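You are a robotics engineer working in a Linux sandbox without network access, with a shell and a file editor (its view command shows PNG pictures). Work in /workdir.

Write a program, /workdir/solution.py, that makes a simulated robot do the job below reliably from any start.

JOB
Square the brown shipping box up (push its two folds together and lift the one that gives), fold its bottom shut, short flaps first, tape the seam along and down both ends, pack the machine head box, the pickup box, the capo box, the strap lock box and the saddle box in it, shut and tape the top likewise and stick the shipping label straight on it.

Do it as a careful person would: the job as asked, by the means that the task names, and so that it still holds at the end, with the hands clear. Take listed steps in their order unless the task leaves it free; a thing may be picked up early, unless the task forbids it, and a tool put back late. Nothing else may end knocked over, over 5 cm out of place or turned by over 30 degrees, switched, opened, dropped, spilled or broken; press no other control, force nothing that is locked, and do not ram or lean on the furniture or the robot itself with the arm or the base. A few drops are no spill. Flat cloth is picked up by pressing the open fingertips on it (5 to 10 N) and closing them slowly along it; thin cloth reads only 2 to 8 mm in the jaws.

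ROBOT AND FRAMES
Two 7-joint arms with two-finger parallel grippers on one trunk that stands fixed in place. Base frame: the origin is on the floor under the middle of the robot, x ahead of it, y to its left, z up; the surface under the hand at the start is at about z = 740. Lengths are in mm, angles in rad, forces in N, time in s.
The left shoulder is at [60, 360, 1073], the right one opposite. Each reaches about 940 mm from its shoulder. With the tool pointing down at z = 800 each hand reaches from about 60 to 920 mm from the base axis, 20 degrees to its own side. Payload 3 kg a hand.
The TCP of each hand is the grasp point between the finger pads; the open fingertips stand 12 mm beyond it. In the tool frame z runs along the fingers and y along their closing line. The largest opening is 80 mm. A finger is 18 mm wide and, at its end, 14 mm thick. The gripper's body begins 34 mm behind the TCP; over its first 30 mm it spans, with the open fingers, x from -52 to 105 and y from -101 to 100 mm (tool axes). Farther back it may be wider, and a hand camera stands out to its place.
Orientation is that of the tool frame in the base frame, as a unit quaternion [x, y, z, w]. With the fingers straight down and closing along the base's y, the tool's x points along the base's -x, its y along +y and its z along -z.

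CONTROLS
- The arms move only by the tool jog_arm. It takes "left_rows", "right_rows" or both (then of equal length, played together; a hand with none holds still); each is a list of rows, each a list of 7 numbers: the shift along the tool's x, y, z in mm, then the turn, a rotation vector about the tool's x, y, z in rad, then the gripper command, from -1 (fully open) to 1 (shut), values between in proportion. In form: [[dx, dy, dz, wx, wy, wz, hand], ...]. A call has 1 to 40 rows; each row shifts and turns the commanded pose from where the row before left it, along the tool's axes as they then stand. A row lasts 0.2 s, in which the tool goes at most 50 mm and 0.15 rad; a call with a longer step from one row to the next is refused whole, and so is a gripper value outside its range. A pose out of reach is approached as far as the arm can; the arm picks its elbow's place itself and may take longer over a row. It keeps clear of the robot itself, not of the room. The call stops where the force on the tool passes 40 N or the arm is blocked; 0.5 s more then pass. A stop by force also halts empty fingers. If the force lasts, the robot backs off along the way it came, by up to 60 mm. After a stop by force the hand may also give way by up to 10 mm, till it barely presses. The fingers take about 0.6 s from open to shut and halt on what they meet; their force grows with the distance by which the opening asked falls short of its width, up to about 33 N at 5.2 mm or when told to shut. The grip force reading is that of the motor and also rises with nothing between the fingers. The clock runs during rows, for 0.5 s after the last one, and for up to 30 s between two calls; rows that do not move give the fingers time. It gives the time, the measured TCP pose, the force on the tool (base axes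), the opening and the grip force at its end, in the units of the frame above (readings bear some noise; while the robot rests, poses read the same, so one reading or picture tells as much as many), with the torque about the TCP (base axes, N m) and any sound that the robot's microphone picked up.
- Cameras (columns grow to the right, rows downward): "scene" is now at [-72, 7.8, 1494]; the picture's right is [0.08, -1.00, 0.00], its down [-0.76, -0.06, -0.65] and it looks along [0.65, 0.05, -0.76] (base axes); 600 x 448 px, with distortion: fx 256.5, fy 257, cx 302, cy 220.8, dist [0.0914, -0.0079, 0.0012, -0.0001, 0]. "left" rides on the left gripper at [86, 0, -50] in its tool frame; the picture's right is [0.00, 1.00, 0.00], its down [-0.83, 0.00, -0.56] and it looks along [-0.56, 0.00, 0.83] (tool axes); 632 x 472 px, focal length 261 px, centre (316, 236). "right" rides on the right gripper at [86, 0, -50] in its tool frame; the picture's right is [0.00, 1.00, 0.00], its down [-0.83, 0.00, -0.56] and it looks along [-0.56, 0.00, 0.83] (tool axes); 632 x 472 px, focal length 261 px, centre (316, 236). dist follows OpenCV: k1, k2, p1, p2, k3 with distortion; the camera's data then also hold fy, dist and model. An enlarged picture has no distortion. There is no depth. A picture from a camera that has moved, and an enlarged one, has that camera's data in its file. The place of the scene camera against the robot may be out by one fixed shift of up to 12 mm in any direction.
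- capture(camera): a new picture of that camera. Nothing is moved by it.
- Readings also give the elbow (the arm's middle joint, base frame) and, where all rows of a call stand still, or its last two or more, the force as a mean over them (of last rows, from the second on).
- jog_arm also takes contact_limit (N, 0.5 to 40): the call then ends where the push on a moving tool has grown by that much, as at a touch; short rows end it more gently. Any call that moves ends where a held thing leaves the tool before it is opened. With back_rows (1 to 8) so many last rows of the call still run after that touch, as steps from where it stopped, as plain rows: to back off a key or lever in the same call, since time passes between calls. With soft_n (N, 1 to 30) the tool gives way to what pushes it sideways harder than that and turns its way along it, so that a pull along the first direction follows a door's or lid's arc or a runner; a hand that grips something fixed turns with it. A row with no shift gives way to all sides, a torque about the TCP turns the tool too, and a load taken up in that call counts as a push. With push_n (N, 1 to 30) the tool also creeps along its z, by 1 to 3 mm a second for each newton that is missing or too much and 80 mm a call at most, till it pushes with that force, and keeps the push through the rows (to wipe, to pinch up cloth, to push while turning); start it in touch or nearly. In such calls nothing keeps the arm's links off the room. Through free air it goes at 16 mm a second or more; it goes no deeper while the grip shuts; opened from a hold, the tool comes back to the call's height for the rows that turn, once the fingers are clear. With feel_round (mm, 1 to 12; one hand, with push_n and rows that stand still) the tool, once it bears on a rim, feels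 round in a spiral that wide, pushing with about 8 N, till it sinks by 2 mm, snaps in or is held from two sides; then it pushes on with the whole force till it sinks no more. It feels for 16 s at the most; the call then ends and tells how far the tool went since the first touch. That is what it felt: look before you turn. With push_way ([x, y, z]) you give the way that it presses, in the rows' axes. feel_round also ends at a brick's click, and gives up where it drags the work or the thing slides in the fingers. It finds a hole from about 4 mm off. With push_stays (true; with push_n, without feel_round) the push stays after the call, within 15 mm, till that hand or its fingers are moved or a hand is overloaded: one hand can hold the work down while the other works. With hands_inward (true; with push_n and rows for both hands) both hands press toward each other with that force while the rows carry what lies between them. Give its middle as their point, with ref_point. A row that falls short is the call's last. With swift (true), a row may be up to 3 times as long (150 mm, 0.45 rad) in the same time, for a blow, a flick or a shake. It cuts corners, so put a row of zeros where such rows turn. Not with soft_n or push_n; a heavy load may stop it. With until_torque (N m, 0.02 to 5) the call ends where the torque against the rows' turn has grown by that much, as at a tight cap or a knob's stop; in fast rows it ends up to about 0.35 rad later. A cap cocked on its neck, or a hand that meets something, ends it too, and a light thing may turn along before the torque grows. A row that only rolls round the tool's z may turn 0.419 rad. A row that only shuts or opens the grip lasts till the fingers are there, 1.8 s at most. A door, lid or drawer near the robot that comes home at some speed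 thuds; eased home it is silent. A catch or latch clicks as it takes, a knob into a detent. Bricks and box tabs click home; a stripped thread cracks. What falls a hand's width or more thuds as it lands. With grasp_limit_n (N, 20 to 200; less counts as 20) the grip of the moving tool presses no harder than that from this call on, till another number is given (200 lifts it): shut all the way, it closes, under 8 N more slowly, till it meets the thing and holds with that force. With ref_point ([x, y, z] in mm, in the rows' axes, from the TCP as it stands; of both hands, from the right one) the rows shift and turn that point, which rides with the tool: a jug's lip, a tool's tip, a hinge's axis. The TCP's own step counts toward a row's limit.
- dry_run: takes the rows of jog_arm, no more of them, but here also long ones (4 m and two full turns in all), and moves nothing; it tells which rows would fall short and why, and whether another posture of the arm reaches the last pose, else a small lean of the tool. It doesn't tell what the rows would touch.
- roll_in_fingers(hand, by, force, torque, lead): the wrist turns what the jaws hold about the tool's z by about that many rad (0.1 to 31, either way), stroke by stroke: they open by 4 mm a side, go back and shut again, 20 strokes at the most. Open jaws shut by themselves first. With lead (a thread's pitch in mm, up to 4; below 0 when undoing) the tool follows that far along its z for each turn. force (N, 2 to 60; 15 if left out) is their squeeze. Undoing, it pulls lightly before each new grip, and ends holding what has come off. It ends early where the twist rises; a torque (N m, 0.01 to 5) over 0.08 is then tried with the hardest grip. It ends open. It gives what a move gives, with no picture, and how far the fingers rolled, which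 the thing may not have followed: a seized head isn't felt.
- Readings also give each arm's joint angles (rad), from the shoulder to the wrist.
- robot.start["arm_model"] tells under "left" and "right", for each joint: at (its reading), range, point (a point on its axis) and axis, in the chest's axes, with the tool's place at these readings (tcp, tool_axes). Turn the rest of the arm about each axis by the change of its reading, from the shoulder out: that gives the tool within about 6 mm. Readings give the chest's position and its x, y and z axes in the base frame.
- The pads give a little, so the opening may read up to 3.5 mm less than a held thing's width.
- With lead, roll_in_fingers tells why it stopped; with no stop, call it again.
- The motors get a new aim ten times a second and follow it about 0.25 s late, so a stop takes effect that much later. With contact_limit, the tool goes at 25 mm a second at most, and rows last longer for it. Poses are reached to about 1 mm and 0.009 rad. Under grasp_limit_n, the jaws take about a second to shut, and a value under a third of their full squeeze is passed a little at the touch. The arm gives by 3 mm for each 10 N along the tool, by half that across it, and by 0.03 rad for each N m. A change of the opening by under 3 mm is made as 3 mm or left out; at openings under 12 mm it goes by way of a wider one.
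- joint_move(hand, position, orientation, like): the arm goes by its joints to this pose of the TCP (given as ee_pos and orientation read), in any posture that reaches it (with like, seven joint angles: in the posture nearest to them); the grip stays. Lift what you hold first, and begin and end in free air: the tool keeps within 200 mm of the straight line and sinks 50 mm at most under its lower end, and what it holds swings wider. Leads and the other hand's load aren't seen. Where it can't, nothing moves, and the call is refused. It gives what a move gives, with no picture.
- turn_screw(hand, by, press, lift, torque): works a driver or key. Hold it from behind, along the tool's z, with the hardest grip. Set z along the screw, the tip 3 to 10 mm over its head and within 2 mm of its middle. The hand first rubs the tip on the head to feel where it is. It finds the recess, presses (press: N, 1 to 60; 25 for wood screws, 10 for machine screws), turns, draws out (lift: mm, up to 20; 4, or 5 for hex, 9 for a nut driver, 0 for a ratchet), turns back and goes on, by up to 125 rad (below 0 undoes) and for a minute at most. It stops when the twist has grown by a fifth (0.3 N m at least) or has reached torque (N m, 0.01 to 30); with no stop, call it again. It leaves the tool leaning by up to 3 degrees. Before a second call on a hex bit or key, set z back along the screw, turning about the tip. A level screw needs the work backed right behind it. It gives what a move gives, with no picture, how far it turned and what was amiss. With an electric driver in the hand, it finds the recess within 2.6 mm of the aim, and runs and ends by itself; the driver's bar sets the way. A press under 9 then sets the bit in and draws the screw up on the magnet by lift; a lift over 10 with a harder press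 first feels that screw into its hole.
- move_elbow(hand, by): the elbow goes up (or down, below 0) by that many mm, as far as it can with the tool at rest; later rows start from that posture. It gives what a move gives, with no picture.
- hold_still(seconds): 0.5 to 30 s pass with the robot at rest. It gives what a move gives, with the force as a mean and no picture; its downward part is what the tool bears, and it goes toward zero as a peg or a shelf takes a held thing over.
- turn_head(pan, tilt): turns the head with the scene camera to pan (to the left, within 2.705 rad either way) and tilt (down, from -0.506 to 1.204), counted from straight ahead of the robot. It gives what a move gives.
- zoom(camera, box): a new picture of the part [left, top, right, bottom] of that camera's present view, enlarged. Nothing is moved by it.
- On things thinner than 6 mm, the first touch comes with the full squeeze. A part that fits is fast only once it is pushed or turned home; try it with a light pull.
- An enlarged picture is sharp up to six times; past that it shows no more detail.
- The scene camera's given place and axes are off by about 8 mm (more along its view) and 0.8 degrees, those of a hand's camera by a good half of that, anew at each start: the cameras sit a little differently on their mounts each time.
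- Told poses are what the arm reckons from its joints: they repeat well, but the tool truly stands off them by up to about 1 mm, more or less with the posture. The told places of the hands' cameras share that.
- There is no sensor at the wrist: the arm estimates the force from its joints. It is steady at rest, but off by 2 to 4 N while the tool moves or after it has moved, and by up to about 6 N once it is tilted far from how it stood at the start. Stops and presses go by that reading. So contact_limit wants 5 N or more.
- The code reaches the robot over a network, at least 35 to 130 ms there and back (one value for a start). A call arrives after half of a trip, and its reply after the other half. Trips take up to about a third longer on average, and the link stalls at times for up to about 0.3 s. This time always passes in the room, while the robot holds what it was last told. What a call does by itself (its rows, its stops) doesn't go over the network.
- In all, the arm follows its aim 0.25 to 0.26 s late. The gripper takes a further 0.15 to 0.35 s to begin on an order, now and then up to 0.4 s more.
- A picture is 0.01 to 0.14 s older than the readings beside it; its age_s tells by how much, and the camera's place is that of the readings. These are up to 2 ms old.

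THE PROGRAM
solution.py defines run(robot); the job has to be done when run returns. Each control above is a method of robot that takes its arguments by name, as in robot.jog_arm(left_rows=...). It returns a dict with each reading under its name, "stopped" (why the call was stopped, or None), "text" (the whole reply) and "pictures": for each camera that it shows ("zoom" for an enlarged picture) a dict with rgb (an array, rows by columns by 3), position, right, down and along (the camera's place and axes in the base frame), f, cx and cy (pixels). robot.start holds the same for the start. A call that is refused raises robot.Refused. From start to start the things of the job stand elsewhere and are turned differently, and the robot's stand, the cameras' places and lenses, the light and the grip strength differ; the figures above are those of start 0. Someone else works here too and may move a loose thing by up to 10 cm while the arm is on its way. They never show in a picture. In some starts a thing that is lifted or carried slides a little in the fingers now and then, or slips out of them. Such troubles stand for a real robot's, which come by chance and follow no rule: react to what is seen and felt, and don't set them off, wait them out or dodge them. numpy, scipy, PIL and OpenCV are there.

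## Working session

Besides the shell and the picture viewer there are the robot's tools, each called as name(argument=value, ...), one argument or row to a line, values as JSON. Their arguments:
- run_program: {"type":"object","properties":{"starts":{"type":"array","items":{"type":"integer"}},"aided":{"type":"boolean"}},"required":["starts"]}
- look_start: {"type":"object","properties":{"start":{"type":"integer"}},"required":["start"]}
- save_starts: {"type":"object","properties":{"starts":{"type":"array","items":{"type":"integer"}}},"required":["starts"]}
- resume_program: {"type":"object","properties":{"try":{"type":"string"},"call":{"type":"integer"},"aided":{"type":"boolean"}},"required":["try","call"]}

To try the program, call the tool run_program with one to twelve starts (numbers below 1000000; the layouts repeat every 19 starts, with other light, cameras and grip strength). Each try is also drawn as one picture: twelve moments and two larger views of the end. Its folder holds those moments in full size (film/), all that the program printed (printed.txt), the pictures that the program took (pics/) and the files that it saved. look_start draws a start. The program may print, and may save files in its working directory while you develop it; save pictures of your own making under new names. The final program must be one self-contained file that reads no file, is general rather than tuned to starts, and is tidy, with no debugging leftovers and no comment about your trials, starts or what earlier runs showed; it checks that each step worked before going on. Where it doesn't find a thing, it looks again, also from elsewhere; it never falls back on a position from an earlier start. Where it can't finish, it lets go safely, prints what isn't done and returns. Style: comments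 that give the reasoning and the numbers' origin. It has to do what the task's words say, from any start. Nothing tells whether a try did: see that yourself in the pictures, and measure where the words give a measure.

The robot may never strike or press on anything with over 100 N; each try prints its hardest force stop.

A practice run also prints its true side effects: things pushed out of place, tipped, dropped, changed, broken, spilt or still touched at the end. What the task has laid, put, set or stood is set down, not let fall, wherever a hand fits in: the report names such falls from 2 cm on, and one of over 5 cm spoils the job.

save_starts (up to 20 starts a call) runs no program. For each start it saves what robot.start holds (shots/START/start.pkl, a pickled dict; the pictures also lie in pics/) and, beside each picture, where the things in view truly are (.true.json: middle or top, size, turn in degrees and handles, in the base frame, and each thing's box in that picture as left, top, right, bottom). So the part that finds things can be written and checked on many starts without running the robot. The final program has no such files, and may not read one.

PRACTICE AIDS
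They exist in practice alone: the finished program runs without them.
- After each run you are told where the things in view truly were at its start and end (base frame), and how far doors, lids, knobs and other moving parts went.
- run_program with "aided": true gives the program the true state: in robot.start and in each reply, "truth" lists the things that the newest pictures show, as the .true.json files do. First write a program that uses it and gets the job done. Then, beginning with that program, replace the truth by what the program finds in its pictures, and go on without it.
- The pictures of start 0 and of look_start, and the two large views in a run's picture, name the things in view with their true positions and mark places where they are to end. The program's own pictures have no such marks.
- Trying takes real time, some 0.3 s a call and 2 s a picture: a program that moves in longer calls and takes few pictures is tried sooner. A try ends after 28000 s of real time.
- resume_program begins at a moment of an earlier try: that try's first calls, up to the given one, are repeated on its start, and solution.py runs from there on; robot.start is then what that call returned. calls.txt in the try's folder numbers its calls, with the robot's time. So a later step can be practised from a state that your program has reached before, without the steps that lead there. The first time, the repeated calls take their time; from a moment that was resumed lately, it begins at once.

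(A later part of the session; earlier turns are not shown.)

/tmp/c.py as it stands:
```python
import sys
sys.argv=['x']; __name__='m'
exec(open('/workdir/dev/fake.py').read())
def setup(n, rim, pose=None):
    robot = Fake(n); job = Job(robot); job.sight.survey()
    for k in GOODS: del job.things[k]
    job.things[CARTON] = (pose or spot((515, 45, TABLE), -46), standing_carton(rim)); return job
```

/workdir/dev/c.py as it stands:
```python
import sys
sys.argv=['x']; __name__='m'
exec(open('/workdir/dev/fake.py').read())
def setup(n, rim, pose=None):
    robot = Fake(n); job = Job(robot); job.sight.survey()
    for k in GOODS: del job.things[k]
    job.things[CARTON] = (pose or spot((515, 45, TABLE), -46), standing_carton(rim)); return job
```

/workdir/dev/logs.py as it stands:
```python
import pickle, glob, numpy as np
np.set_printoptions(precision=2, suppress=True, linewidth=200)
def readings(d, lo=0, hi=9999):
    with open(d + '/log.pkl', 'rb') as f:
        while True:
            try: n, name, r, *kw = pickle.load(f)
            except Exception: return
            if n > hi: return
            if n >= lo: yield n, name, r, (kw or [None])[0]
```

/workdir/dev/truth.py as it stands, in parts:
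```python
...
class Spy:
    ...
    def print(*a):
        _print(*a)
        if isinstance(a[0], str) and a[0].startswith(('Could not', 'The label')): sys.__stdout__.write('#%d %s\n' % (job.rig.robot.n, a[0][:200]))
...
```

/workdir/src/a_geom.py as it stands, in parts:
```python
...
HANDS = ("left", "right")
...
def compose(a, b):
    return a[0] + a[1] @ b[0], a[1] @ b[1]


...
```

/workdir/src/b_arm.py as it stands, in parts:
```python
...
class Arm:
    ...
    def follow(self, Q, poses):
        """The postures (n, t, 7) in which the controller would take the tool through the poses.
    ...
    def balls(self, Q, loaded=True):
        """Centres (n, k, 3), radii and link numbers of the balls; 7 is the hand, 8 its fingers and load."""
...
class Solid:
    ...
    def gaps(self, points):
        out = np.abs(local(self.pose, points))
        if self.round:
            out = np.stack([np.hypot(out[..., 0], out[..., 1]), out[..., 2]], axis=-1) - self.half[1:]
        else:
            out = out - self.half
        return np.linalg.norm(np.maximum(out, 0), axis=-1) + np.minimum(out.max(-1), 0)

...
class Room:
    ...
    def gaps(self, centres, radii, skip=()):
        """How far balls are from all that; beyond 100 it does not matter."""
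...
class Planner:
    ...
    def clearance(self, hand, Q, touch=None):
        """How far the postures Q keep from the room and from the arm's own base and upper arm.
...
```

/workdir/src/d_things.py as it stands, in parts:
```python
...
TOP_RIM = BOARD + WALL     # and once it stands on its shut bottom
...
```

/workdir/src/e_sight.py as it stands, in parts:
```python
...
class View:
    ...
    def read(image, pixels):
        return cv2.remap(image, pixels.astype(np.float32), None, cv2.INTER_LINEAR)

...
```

View /tmp/m.png

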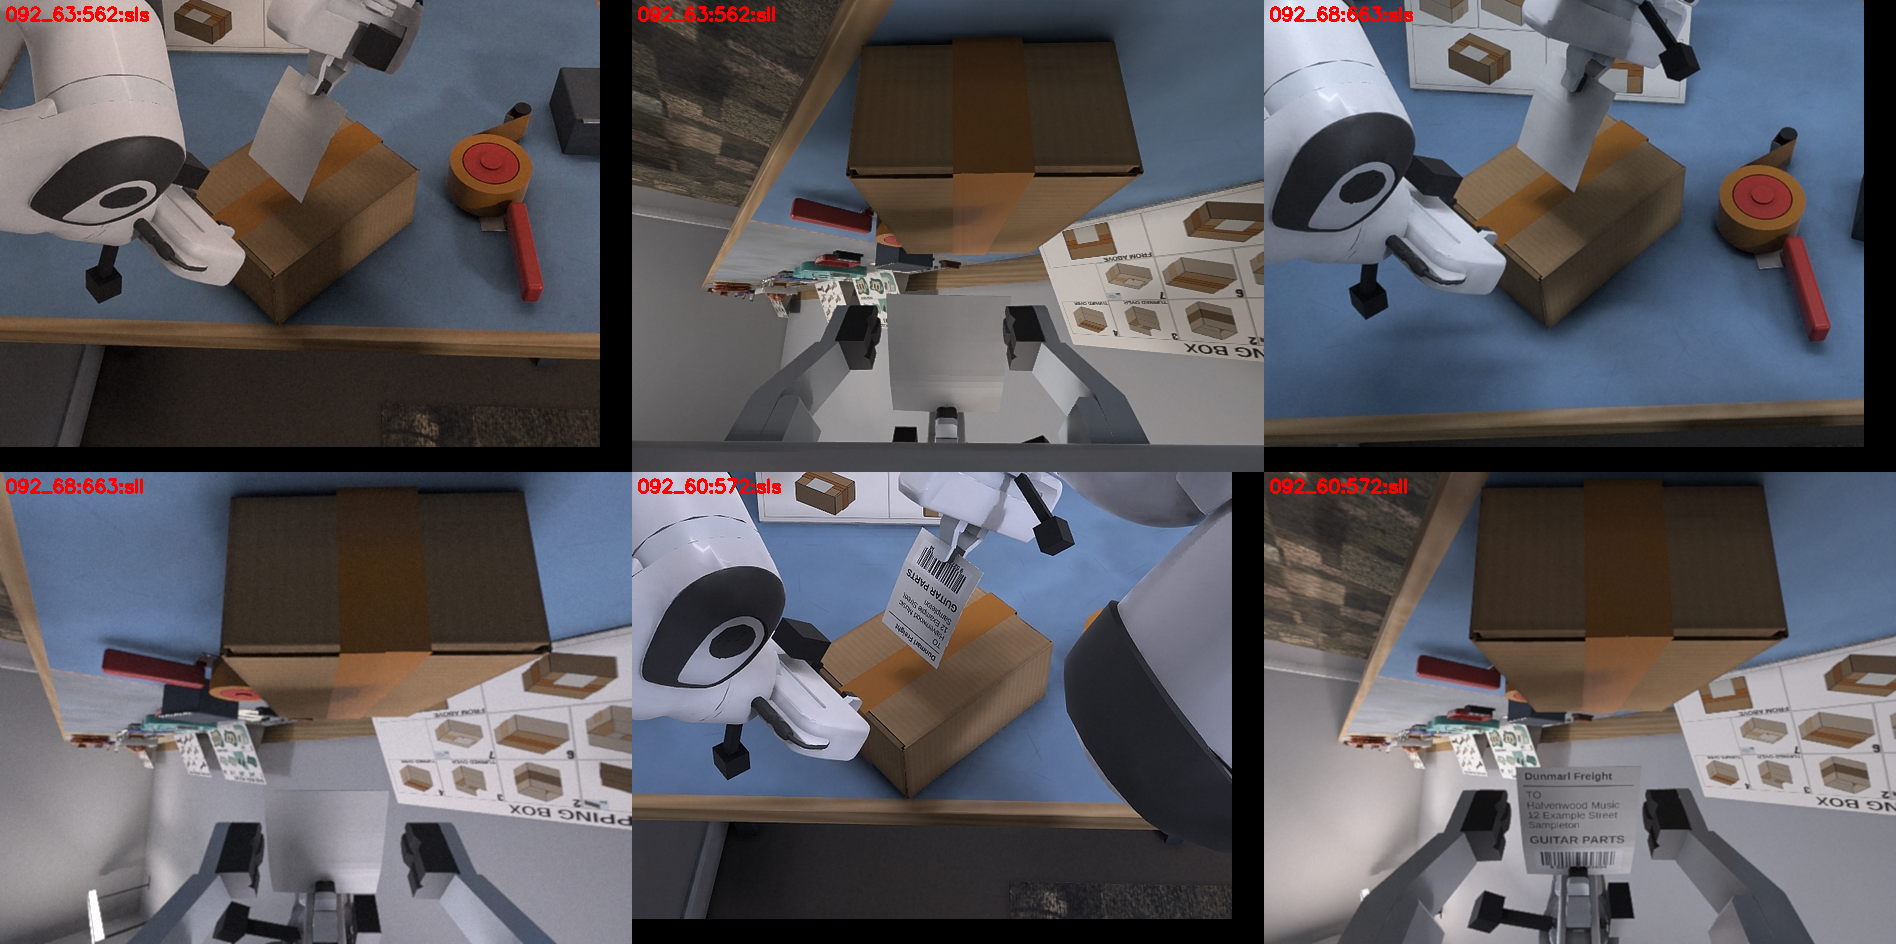

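```bash
cd /workdir; cat > /tmp/a.py <<'EOF'
exec(open('/workdir/dev/c.py').read())
exec(open('/workdir/dev/logs.py').read())
for run, L, lo, hi in (('092_start73', 16, 201, 215), ('092_start75', 18, 218, 219), ('092_start75', 18, 287, 287), ('092_start75', 18, 354, 354)):
  job = setup(L, TOP_RIM); g = job.rig; A = g.planner.arms
  for n, name, r, kw in readings('runs/' + run, lo, hi):
    if isinstance(r, str) or 'left_joint angles' not in r: print(n, name, r if isinstance(r, str) else '', kw['hand'], np.array(kw['like'])); continue
    q = {h: np.array(r[h + '_joint angles']) for h in HANDS}
    cl, rl, ll = A['left'].balls(q['left'][None]); cr, rr, lr = A['right'].balls(q['right'][None])
    D = np.linalg.norm(cl[0][:, None] - cr[0], axis=2) - rl[:, None] - rr; i, j = np.unravel_index(D.argmin(), D.shape)
    print(n, name, 'R', q['right'], 'L', q['left'], 'mutual %.0f links %d %d' % (D.min(), ll[i], lr[j]), 'own %.0f' % g.planner.clearance('right', q['right'][None], list(g.room.things))[0], r['right_ee_pos'], [l for l in r['text'].split('\n') if not l.startswith(('left', 'right', 'clock', 'chest', 'head', 'stops so'))][:3], len(kw.get('right_rows', [])))
EOF
python3 /tmp/a.py | cut -c1-330
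```

```text
201 jog_arm R [ 0.13  0.64  1.13  1.81 -2.09  1.11  1.18] L [-0.45  0.94  0.95  1.42 -0.15  1.51 -2.11] mutual 56 links 4 8 own 291 [498.4, 244.8, 1102.7] ['heard: rip, rip, rip, rip'] 31
202 jog_arm R [ 0.52  0.81  0.91  1.65 -2.2   1.39  0.89] L [-0.45  0.94  0.95  1.42 -0.15  1.51 -2.11] mutual 28 links 1 5 own 262 [457.0, 310.2, 1042.6] [] 33
203 hold_still R [ 0.52  0.81  0.91  1.65 -2.2   1.39  0.89] L [-0.45  0.94  0.95  1.42 -0.15  1.51 -2.11] mutual 28 links 1 5 own 262 [457.0, 310.2, 1042.8] [] 0
204 jog_arm R [ 0.48  0.76  0.96  1.64 -2.15  1.38  0.83] L [-0.45  0.94  0.95  1.42 -0.15  1.51 -2.11] mutual 38 links 1 5 own 263 [457.2, 310.0, 1088.6] [] 3
205 jog_arm R [ 0.48  0.76  0.96  1.64 -2.16  1.38  0.83] L [-0.45  0.94  0.95  1.42 -0.15  1.51 -2.11] mutual 39 links 1 5 own 263 [457.2, 310.0, 1088.6] [] 0
206 jog_arm R [ 0.48  0.76  0.96  1.64 -2.16  1.38  0.83] L [-0.41  0.96  0.94  1.27 -0.15  1.62 -2.12] mutual 41 links 1 5 own 263 [457.6, 309.9, 1088.5] [] 0
207 joint_move R [ 0.48  0.76  0.96  1.64 -2.16  1.38  0.83] L [-0.48  0.46  0.9   1.48  0.07  1.65 -1.57] mutual 36 links 1 5 own 263 [457.3, 309.9, 1088.5] [] 0
208 joint_move R [ 0.48  0.76  0.96  1.64 -2.16  1.38  0.83] L [-0.57 -0.1   0.82  1.76  0.03  1.58 -1.23] mutual 32 links 1 5 own 263 [457.3, 309.9, 1088.5] [] 0
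209 joint_move R [ 0.48  0.76  0.96  1.64 -2.16  1.38  0.83] L [-0.41 -0.65  0.49  2.05 -0.02  1.5  -0.86] mutual 40 links 1 5 own 263 [457.4, 310.0, 1088.5] [] 0
210 joint_move it found no way there; nothing moved left [ 0.1  -1.1   0.    2.65  0.    1.55  0.1 ]
211 joint_move R [ 0.48  0.76  0.96  1.64 -2.16  1.38  0.83] L [-0.13 -0.87  0.23  2.35 -0.02  1.52 -0.37] mutual 11 links 7 4 own 263 [457.4, 310.0, 1088.6] [] 0
212 joint_move it found no way there; nothing moved left [ 0.1  -1.1   0.    2.65  0.    1.55  0.1 ]
213 joint_move R [ 0.48  0.76  0.96  1.64 -2.16  1.38  0.83] L [-0.01 -0.99  0.11  2.5  -0.01  1.54 -0.13] mutual -18 links 7 4 own 263 [457.6, 309.9, 1088.6] [] 0
214 joint_move it found no way there; nothing moved left [ 0.1  -1.1   0.    2.65  0.    1.55  0.1 ]
215 joint_move R [ 0.48  0.76  0.96  1.64 -2.16  1.38  0.83] L [ 0.01 -0.66 -0.29  2.56 -0.42  1.71  0.14] mutual 57 links 7 7 own 263 [457.5, 310.0, 1088.5] ['stopped (left hand): the force on the tool passed its limit at 40 N (the readings are from after the stop); the commanded pose is now the measured one'] 0
218 jog_arm R [ 0.02  0.47  1.19  1.99 -2.03  1.02  1.26] L [-0.06  0.89  0.43  1.24  0.42  1.68 -2.26] mutual 41 links 2 7 own 297 [462.0, 214.5, 1102.9] ['heard: rip, rip, rip, rip'] 31
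219 jog_arm R [ 0.44  0.69  0.97  1.86 -2.17  1.4   0.97] L [-0.06  0.89  0.43  1.24  0.42  1.68 -2.26] mutual 27 links 1 5 own 248 [416.0, 278.4, 1041.4] [] 33
287 jog_arm R [ 0.45  0.69  0.96  1.85 -2.16  1.39  0.97] L [-0.06  0.88  0.42  1.24  0.42  1.68 -2.27] mutual 28 links 1 5 own 248 [416.0, 279.9, 1042.5] [] 33
354 jog_arm R [ 0.44  0.68  0.97  1.86 -2.16  1.38  0.98] L [-0.07  0.88  0.43  1.24  0.42  1.68 -2.26] mutual 28 links 1 5 own 249 [415.3, 278.7, 1044.2] [] 33
```

```bash
cd /workdir; cat > /tmp/a.py <<'EOF'
exec(open('/workdir/dev/c.py').read())
exec(open('/workdir/dev/logs.py').read())
job = setup(0, TOP_RIM); g = job.rig; A = g.planner.arms; best = {}
for d in sorted(glob.glob('runs/08[4-9]*') + glob.glob('runs/09*')):
  for n, name, r, kw in readings(d):
    if isinstance(r, str) or 'left_joint angles' not in r or name != 'jog_arm': continue
    q = {h: np.array(r[h + '_joint angles']) for h in HANDS}
    for h in HANDS: A[h].opening = r[h + '_grip_width']
    cl, rl, ll = A['left'].balls(q['left'][None]); cr, rr, lr = A['right'].balls(q['right'][None])
    D = np.linalg.norm(cl[0][:, None] - cr[0], axis=2) - rl[:, None] - rr
    cls = lambda l: np.digitize(l, [2, 4, 7, 8])
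    for a in range(5):
        for b in range(5):
            m = D[cls(ll) == a][:, cls(lr) == b].min()
            if m < 45: best.setdefault(('shoulder upper wrist hand fing'.split()[a], 'shoulder upper wrist hand fing'.split()[b]), []).append((round(m), d[5:8] + d[-3:], n))
for k, v in best.items(): print(k, sorted(v)[:7])
EOF
python3 /tmp/a.py | cut -c1-250; grep -B12 -A3 "#50 " runs/092_start68/trace.txt | cut -c1-200 | head -30
```

```text
('hand', 'hand') [(7, '084t60', 132), (8, '084t67', 529), (8, '086t61', 533), (8, '086t69', 163), (8, '086t69', 562), (8, '086t70', 508), (8, '092t62', 145)]
('hand', 'wrist') [(43, '084t59', 101), (43, '084t59', 103), (43, '086t61', 108), (43, '086t69', 313), (43, '092t68', 369), (43, '092t72', 102), (44, '084t57', 121)]
('wrist', 'wrist') [(17, '092t68', 129), (21, '086t68', 94), (24, '086t69', 90), (28, '092t72', 53), (29, '086t66', 71), (29, '092t73', 58), (30, '084t60', 57)]
('wrist', 'hand') [(22, '086t58', 652), (26, '086t61', 596), (27, '092t72', 541), (29, '092t68', 611), (30, '084t59', 627), (30, '092t60', 518), (30, '092t63', 508)]
('hand', 'fing') [(16, '084t67', 529), (16, '086t64', 461), (16, '086t66', 146), (16, '086t70', 508), (16, '092t62', 145), (16, '092t62', 474), (16, '092t72', 486)]
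('fing', 'fing') [(14, '084t60', 482), (14, '084t67', 538), (14, '086t70', 518), (14, '092t62', 484), (14, '092t74', 173), (15, '084t57', 157), (15, '084t57', 472)]
('shoulder', 'wrist') [(19, '092t74', 234), (20, '086t61', 207), (20, '086t66', 278), (20, '087t65', 304), (21, '087t65', 303), (21, '092t72', 207), (23, '084t59', 635)]
('shoulder', 'hand') [(30, '084t59', 635), (34, '084t59', 637), (34, '084t59', 638), (42, '084t59', 634), (44, '084t59', 197)]
('upper', 'upper') [(11, '084t67', 644), (11, '084t67', 645), (13, '086t69', 685), (13, '086t69', 686), (17, '086t58', 708), (17, '086t58', 709), (30, '086t69', 687)]
('wrist', 'upper') [(17, '084t67', 644), (18, '084t67', 645), (21, '084t67', 647), (22, '084t67', 643), (22, '086t69', 686), (23, '086t66', 667), (23, '086t66', 668)]
('fing', 'wrist') [(11, '086t58', 443), (25, '086t69', 381), (35, '086t66', 407)]
('upper', 'wrist') [(18, '092t75', 289), (18, '092t75', 290), (18, '092t75', 291), (19, '092t75', 221), (19, '092t75', 222), (19, '092t75', 223), (19, '092t75', 224)]
('upper', 'hand') [(7, '092t75', 290), (7, '092t75', 291), (8, '092t75', 221), (8, '092t75', 222), (8, '092t75', 223), (8, '092t75', 224), (8, '092t75', 225)]
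   plan (0, 25) 1.5
survey benc 651 42 -0.1 (0.97) cart [0.  0.2] -0.2 (1.00) leaf 774 86 -97.0 (0.97) tape [ 0.8 -0.8] 0.3 (0.87) labe [ 2.3 -1. ] 0.0 (0.94) mach [-1.7  1.5] 0.3 (0.81) pick [-0.8 -1. ] -0.8 (0.81) capo
{'scene': array([ 0.4,  1.7,  7. , -0. ,  0.7,  0.9]), 'left': array([-4.6, -8.4,  8.8, -0.3, -0.5,  0.3]), 'right': array([-1.5, -3.1, -7. ,  0.3, -0. ,  0.8])}
== step 1 at call 37, clock 45, real 74: make room
   plan (-275, 0, 1) 0.4
    83 #41 key = self.ready({key: within(befo r F[ 0.6 -1.1  1.8] d[ 0.5 -0.4 -0.3] T0.15 w49.9
   look #44 tape gun slr share 0.94 of 1645 moved [ 0.8 -0.9] -0.0  ERR [-0.  0.] 0.3  5s
    85 #45 move(chain([over, near]))          r F[-1.4  0.9  1.2] d[-0.4 -0.3 -0.1] T-0.05 w49.9
    87 #46 move(down, contact_limit=12)       r F[-0.5  0.   0.9] d[0.3 0.  0.2] T0.06 w49.9
    89 #47 if not take({"right": HANDLE_WIDTH r F[-0.4 -0.3  0.9] d[ 0.3 -0.1  0.2] T0.05 w22.1
    91 #48 move(drag, step=6, turn=0.04)      r F[ 1.9 -0.5 -0.8] d[ 0.9 -0.3  0.5] T0.10 w22.1
    93 #49 grip({"right": 50})                r F[ 0.8 -0.8 -1. ] d[ 1.  -0.3  0.5] T0.25 w49.9
   NOTE #50 jog_arm ["stopped in row 2 (right hand): the arm was blocked (arm near the robot's body); the commanded pose is now the measured one"]
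    96 #50 move(lift)                         r F[-0.4  0.7  0.5] d[0. 0. 0.] T-0.05 w49.9
Could not make room: stopped in row 2 (right hand): the arm was blocked (arm near the robot's body); the commanded pose is now the measured one.
   REFUSED joint_move it found no way there; nothing moved
   REFUSED joint_move it found no way there; nothing moved
```

```bash
cd /workdir; cat > /tmp/a.py <<'EOF'
exec(open('/workdir/dev/c.py').read())
exec(open('/workdir/dev/logs.py').read())
job = setup(0, TOP_RIM); g = job.rig; A = g.planner.arms
def show(tag, ql, qr):
    cl, rl, ll = A['left'].balls(ql[None]); cr, rr, lr = A['right'].balls(qr[None])
    D = np.linalg.norm(cl[0][:, None] - cr[0], axis=2) - rl[:, None] - rr
    top = [np.unravel_index(k, D.shape) for k in np.argsort(D, axis=None)[:4]]
    print(tag, ' '.join('%.0f:L%d(%d)-R%d(%d)' % (D[i, j], i, ll[i], j, lr[j]) for i, j in top), 'Lball', cl[0][top[0][0]].round(), 'Rball', cr[0][top[0][1]].round())
print([(i, l[0], l[2]) for i, l in enumerate(A['left'].links)])
for run, c in (('092_start73', 202), ('092_start75', 219), ('092_start74', 234), ('086_start61', 207), ('086_start66', 278), ('087_start65', 304), ('092_start72', 207), ('084_start59', 635)):
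    prev = None
    for n, name, r, kw in readings('runs/' + run, c - 1, c):
        if n < c: prev = r; continue
        ql, qr = (np.array(r[h + '_joint angles']) for h in HANDS); show('%s #%d' % (run, n), ql, qr)
        if run in ('092_start73', '092_start75'):
            pose = (np.array(prev['right_ee_pos']), Rotation.from_quat(prev['right_orientation']).as_matrix()); poses = []
            for row in kw['right_rows']:
                pose = compose(pose, (np.array(row[:3]), Rotation.from_rotvec(row[3:6]).as_matrix())); poses.append(pose)
            tr, res = A['right'].follow(np.array(prev['right_joint angles'])[None], poses); print('  reserve', res, tr[0, -1])
            for k in (20, 24, 28, 32): show('   plan %d off %.0f' % (k, np.linalg.norm(poses[k][0] - r['right_ee_pos'])), ql, tr[0, k])
for n, name, r, kw in readings('runs/092_start68', 49, 50):
    q = np.array(r['right_joint angles']); c, rad, link = A['right'].balls(q[None]); print(n, q, r['right_ee_pos'], r['right_elbow'], 'room', g.room.gaps(c[:, link > 1], rad[link > 1], list(g.room.things)).min().round(), 'own', g.planner.clearance('right', q[None], list(g.room.things)))
EOF
python3 /tmp/a.py | cut -c1-250
```

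```text
[(0, 0, 75), (1, 0, 90), (2, 1, 65), (3, 1, 66), (4, 1, 66), (5, 2, 65), (6, 2, 60), (7, 2, 60), (8, 3, 65), (9, 4, 62), (10, 4, 48), (11, 4, 51), (12, 4, 48), (13, 4, 51), (14, 5, 51), (15, 5, 52), (16, 5, 50), (17, 6, 47), (18, 6, 26), (19, 6, 26)]
092_start73 #202 28:L3(1)-R15(5) 61:L2(1)-R15(5) 67:L6(2)-R11(4) 73:L3(1)-R16(5) Lball [  90.  297. 1073.] Rball [ 233.  265. 1081.]
  reserve [2.92] [ 0.61  0.9   0.83  1.62 -2.28  1.49  0.79]
   plan 20 off 3 29:L3(1)-R15(5) 62:L2(1)-R15(5) 69:L6(2)-R11(4) 74:L3(1)-R16(5) Lball [  90.  297. 1073.] Rball [ 233.  263. 1082.]
   plan 24 off 15 21:L3(1)-R15(5) 62:L2(1)-R15(5) 68:L3(1)-R16(5) 72:L6(2)-R11(4) Lball [  90.  297. 1073.] Rball [ 227.  273. 1060.]
   plan 28 off 34 21:L3(1)-R15(5) 67:L3(1)-R16(5) 71:L2(1)-R15(5) 75:L3(1)-R11(4) Lball [  90.  297. 1073.] Rball [ 222.  279. 1035.]
   plan 32 off 46 29:L3(1)-R15(5) 71:L3(1)-R11(4) 75:L3(1)-R16(5) 79:L2(1)-R11(4) Lball [  90.  297. 1073.] Rball [ 225.  276. 1017.]
092_start75 #219 27:L3(1)-R15(5) 33:L6(2)-R11(4) 36:L6(2)-R21(7) 42:L6(2)-R20(7) Lball [  64.  290. 1073.] Rball [ 193.  224. 1080.]
  reserve [2.55] [ 0.56  0.77  0.86  1.84 -2.25  1.51  0.88]
   plan 20 off 5 31:L3(1)-R15(5) 33:L6(2)-R11(4) 34:L6(2)-R21(7) 41:L6(2)-R20(7) Lball [  64.  290. 1073.] Rball [ 195.  221. 1083.]
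   plan 24 off 13 21:L3(1)-R15(5) 42:L6(2)-R11(4) 42:L6(2)-R21(7) 47:L6(2)-R20(7) Lball [  64.  290. 1073.] Rball [ 189.  230. 1061.]
   plan 28 off 32 18:L3(1)-R15(5) 45:L2(1)-R11(4) 55:L6(2)-R11(4) 56:L6(2)-R21(7) Lball [  64.  290. 1073.] Rball [ 184.  237. 1036.]
   plan 32 off 45 28:L3(1)-R15(5) 49:L2(1)-R11(4) 65:L6(2)-R11(4) 68:L3(1)-R16(5) Lball [  64.  290. 1073.] Rball [ 187.  233. 1018.]
092_start74 #234 19:L3(1)-R11(4) 50:L3(1)-R15(5) 57:L2(1)-R11(4) 68:L3(1)-R16(5) Lball [  25.  299. 1073.] Rball [ 126.  209. 1090.]
086_start61 #207 20:L3(1)-R15(5) 35:L3(1)-R16(5) 46:L2(1)-R11(4) 61:L3(1)-R11(4) Lball [  42.  292. 1073.] Rball [ 106.  170. 1067.]
086_start66 #278 20:L3(1)-R11(4) 49:L3(1)-R16(5) 51:L3(1)-R15(5) 63:L3(1)-R17(6) Lball [  62.  290. 1073.] Rball [ 115.  173. 1121.]
087_start65 #304 20:L3(1)-R11(4) 36:L3(1)-R15(5) 44:L3(1)-R16(5) 67:L3(1)-R17(6) Lball [  74.  291. 1073.] Rball [ 148.  188. 1123.]
092_start72 #207 21:L3(1)-R15(5) 35:L3(1)-R16(5) 47:L3(1)-R11(4) 65:L3(1)-R17(6) Lball [  33.  295. 1073.] Rball [  88.  178. 1021.]
084_start59 #635 23:L1(0)-R19(6) 27:L0(0)-R16(5) 30:L1(0)-R31(7) 34:L0(0)-R17(6) Lball [ 60. 360. 803.] Rball [143. 262. 856.]
49 [ 1.71 -1.35 -1.91  2.8  -1.83  1.25 -1.85] [346.7, -238.8, 767.5] [181.2, -660.0, 1115.1] room 547.0 own [107.52]
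50 [ 2.5  -0.21 -2.35  2.89 -0.99  0.18 -2.11] [346.6, -237.0, 793.2] [194.2, -387.9, 1369.2] room 679.0 own [100.92]
```

```bash
cd /workdir; cat > /tmp/a.py <<'EOF'
exec(open('/workdir/dev/c.py').read())
exec(open('/workdir/dev/logs.py').read())
import collections
top = collections.defaultdict(float); low = collections.defaultdict(lambda: 9)
for d in sorted(glob.glob('runs/08[4-9]*') + glob.glob('runs/09*')):
  for n, name, r, kw in readings(d):
    if isinstance(r, str):
        if name == 'joint_move' and kw and kw['like'][3] > 2.7 and kw['like'][5] > 0.1: k = (kw['hand'][0], round(kw['like'][4] / 0.3) * 0.3); low[k] = min(low[k], kw['like'][3])
        continue
    if 'left_joint angles' not in r: continue
    for h in HANDS:
        q = r[h + '_joint angles']; k = (h[0], round(q[4] / 0.3) * 0.3); top[k] = max(top[k], q[3])
for h in 'lr': print(h, ' '.join('%.1f:%.2f%s' % (k[1], v, '/%.2f' % low[k] if k in low else '') for k, v in sorted(top.items()) if k[0] == h))
EOF
python3 /tmp/a.py; cat /tmp/mc2.py
```

```text
l -2.4:2.52 -2.1:2.54 -1.8:2.49 -1.5:2.65 -1.2:2.42 -0.9:2.56 -0.6:2.62 -0.3:2.90 0.0:2.89 0.3:2.88 0.6:2.89 0.9:2.87 1.2:2.88 1.5:2.88 1.8:2.85 2.1:2.88 2.4:2.88 2.7:2.81
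r -3.0:2.65 -2.7:2.91 -2.4:2.81 -2.1:2.85/2.83 -1.8:2.90/2.73 -1.5:2.87/2.86 -1.2:2.87 -0.9:2.94/2.89 -0.6:2.74 -0.3:2.82 0.0:2.80 0.3:2.74 0.6:2.86 0.9:2.86 1.2:2.87 1.5:2.92 1.8:2.92 2.1:2.92 2.4:2.92 2.7:2.74
import sys; RK=[float(a) for a in sys.argv[1:]]
src=open('/tmp/mc.py').read(); exec(src[:src.index('for rim in')])
for FAR_RAKE in RK:
 print(FAR_RAKE)
 for rim in (BOTTOM_RIM,TOP_RIM):
  for p in ((470,45),(515,45),(515,-20),(560,45),(580,0)):
    pose=spot((*p,TABLE),best_heading(p)); job=setup(0,rim,pose); g=job.rig
    for k in (TAPE_GUN,SHIPPING_LABEL): del job.things[k]
    job.expect(CARTON,solids=standing_carton(rim,upper=SHUT)); job.carry('right',GUN_GRIP,GUN_BALLS); QUIET.append(0); t=time.time()
    sp,key,post=g.select({h:within(pose,taping_held(rim,SAGGED_GRIP,h)) for h in HOLDS},{'left':80},[CARTON])
    print(rim,p,'%.2f'%sp,key,post and post['right'],post and '%d %.2f'%mc(job,rim,None,post['right']),'%.0fs'%(time.time()-t),flush=True)
```

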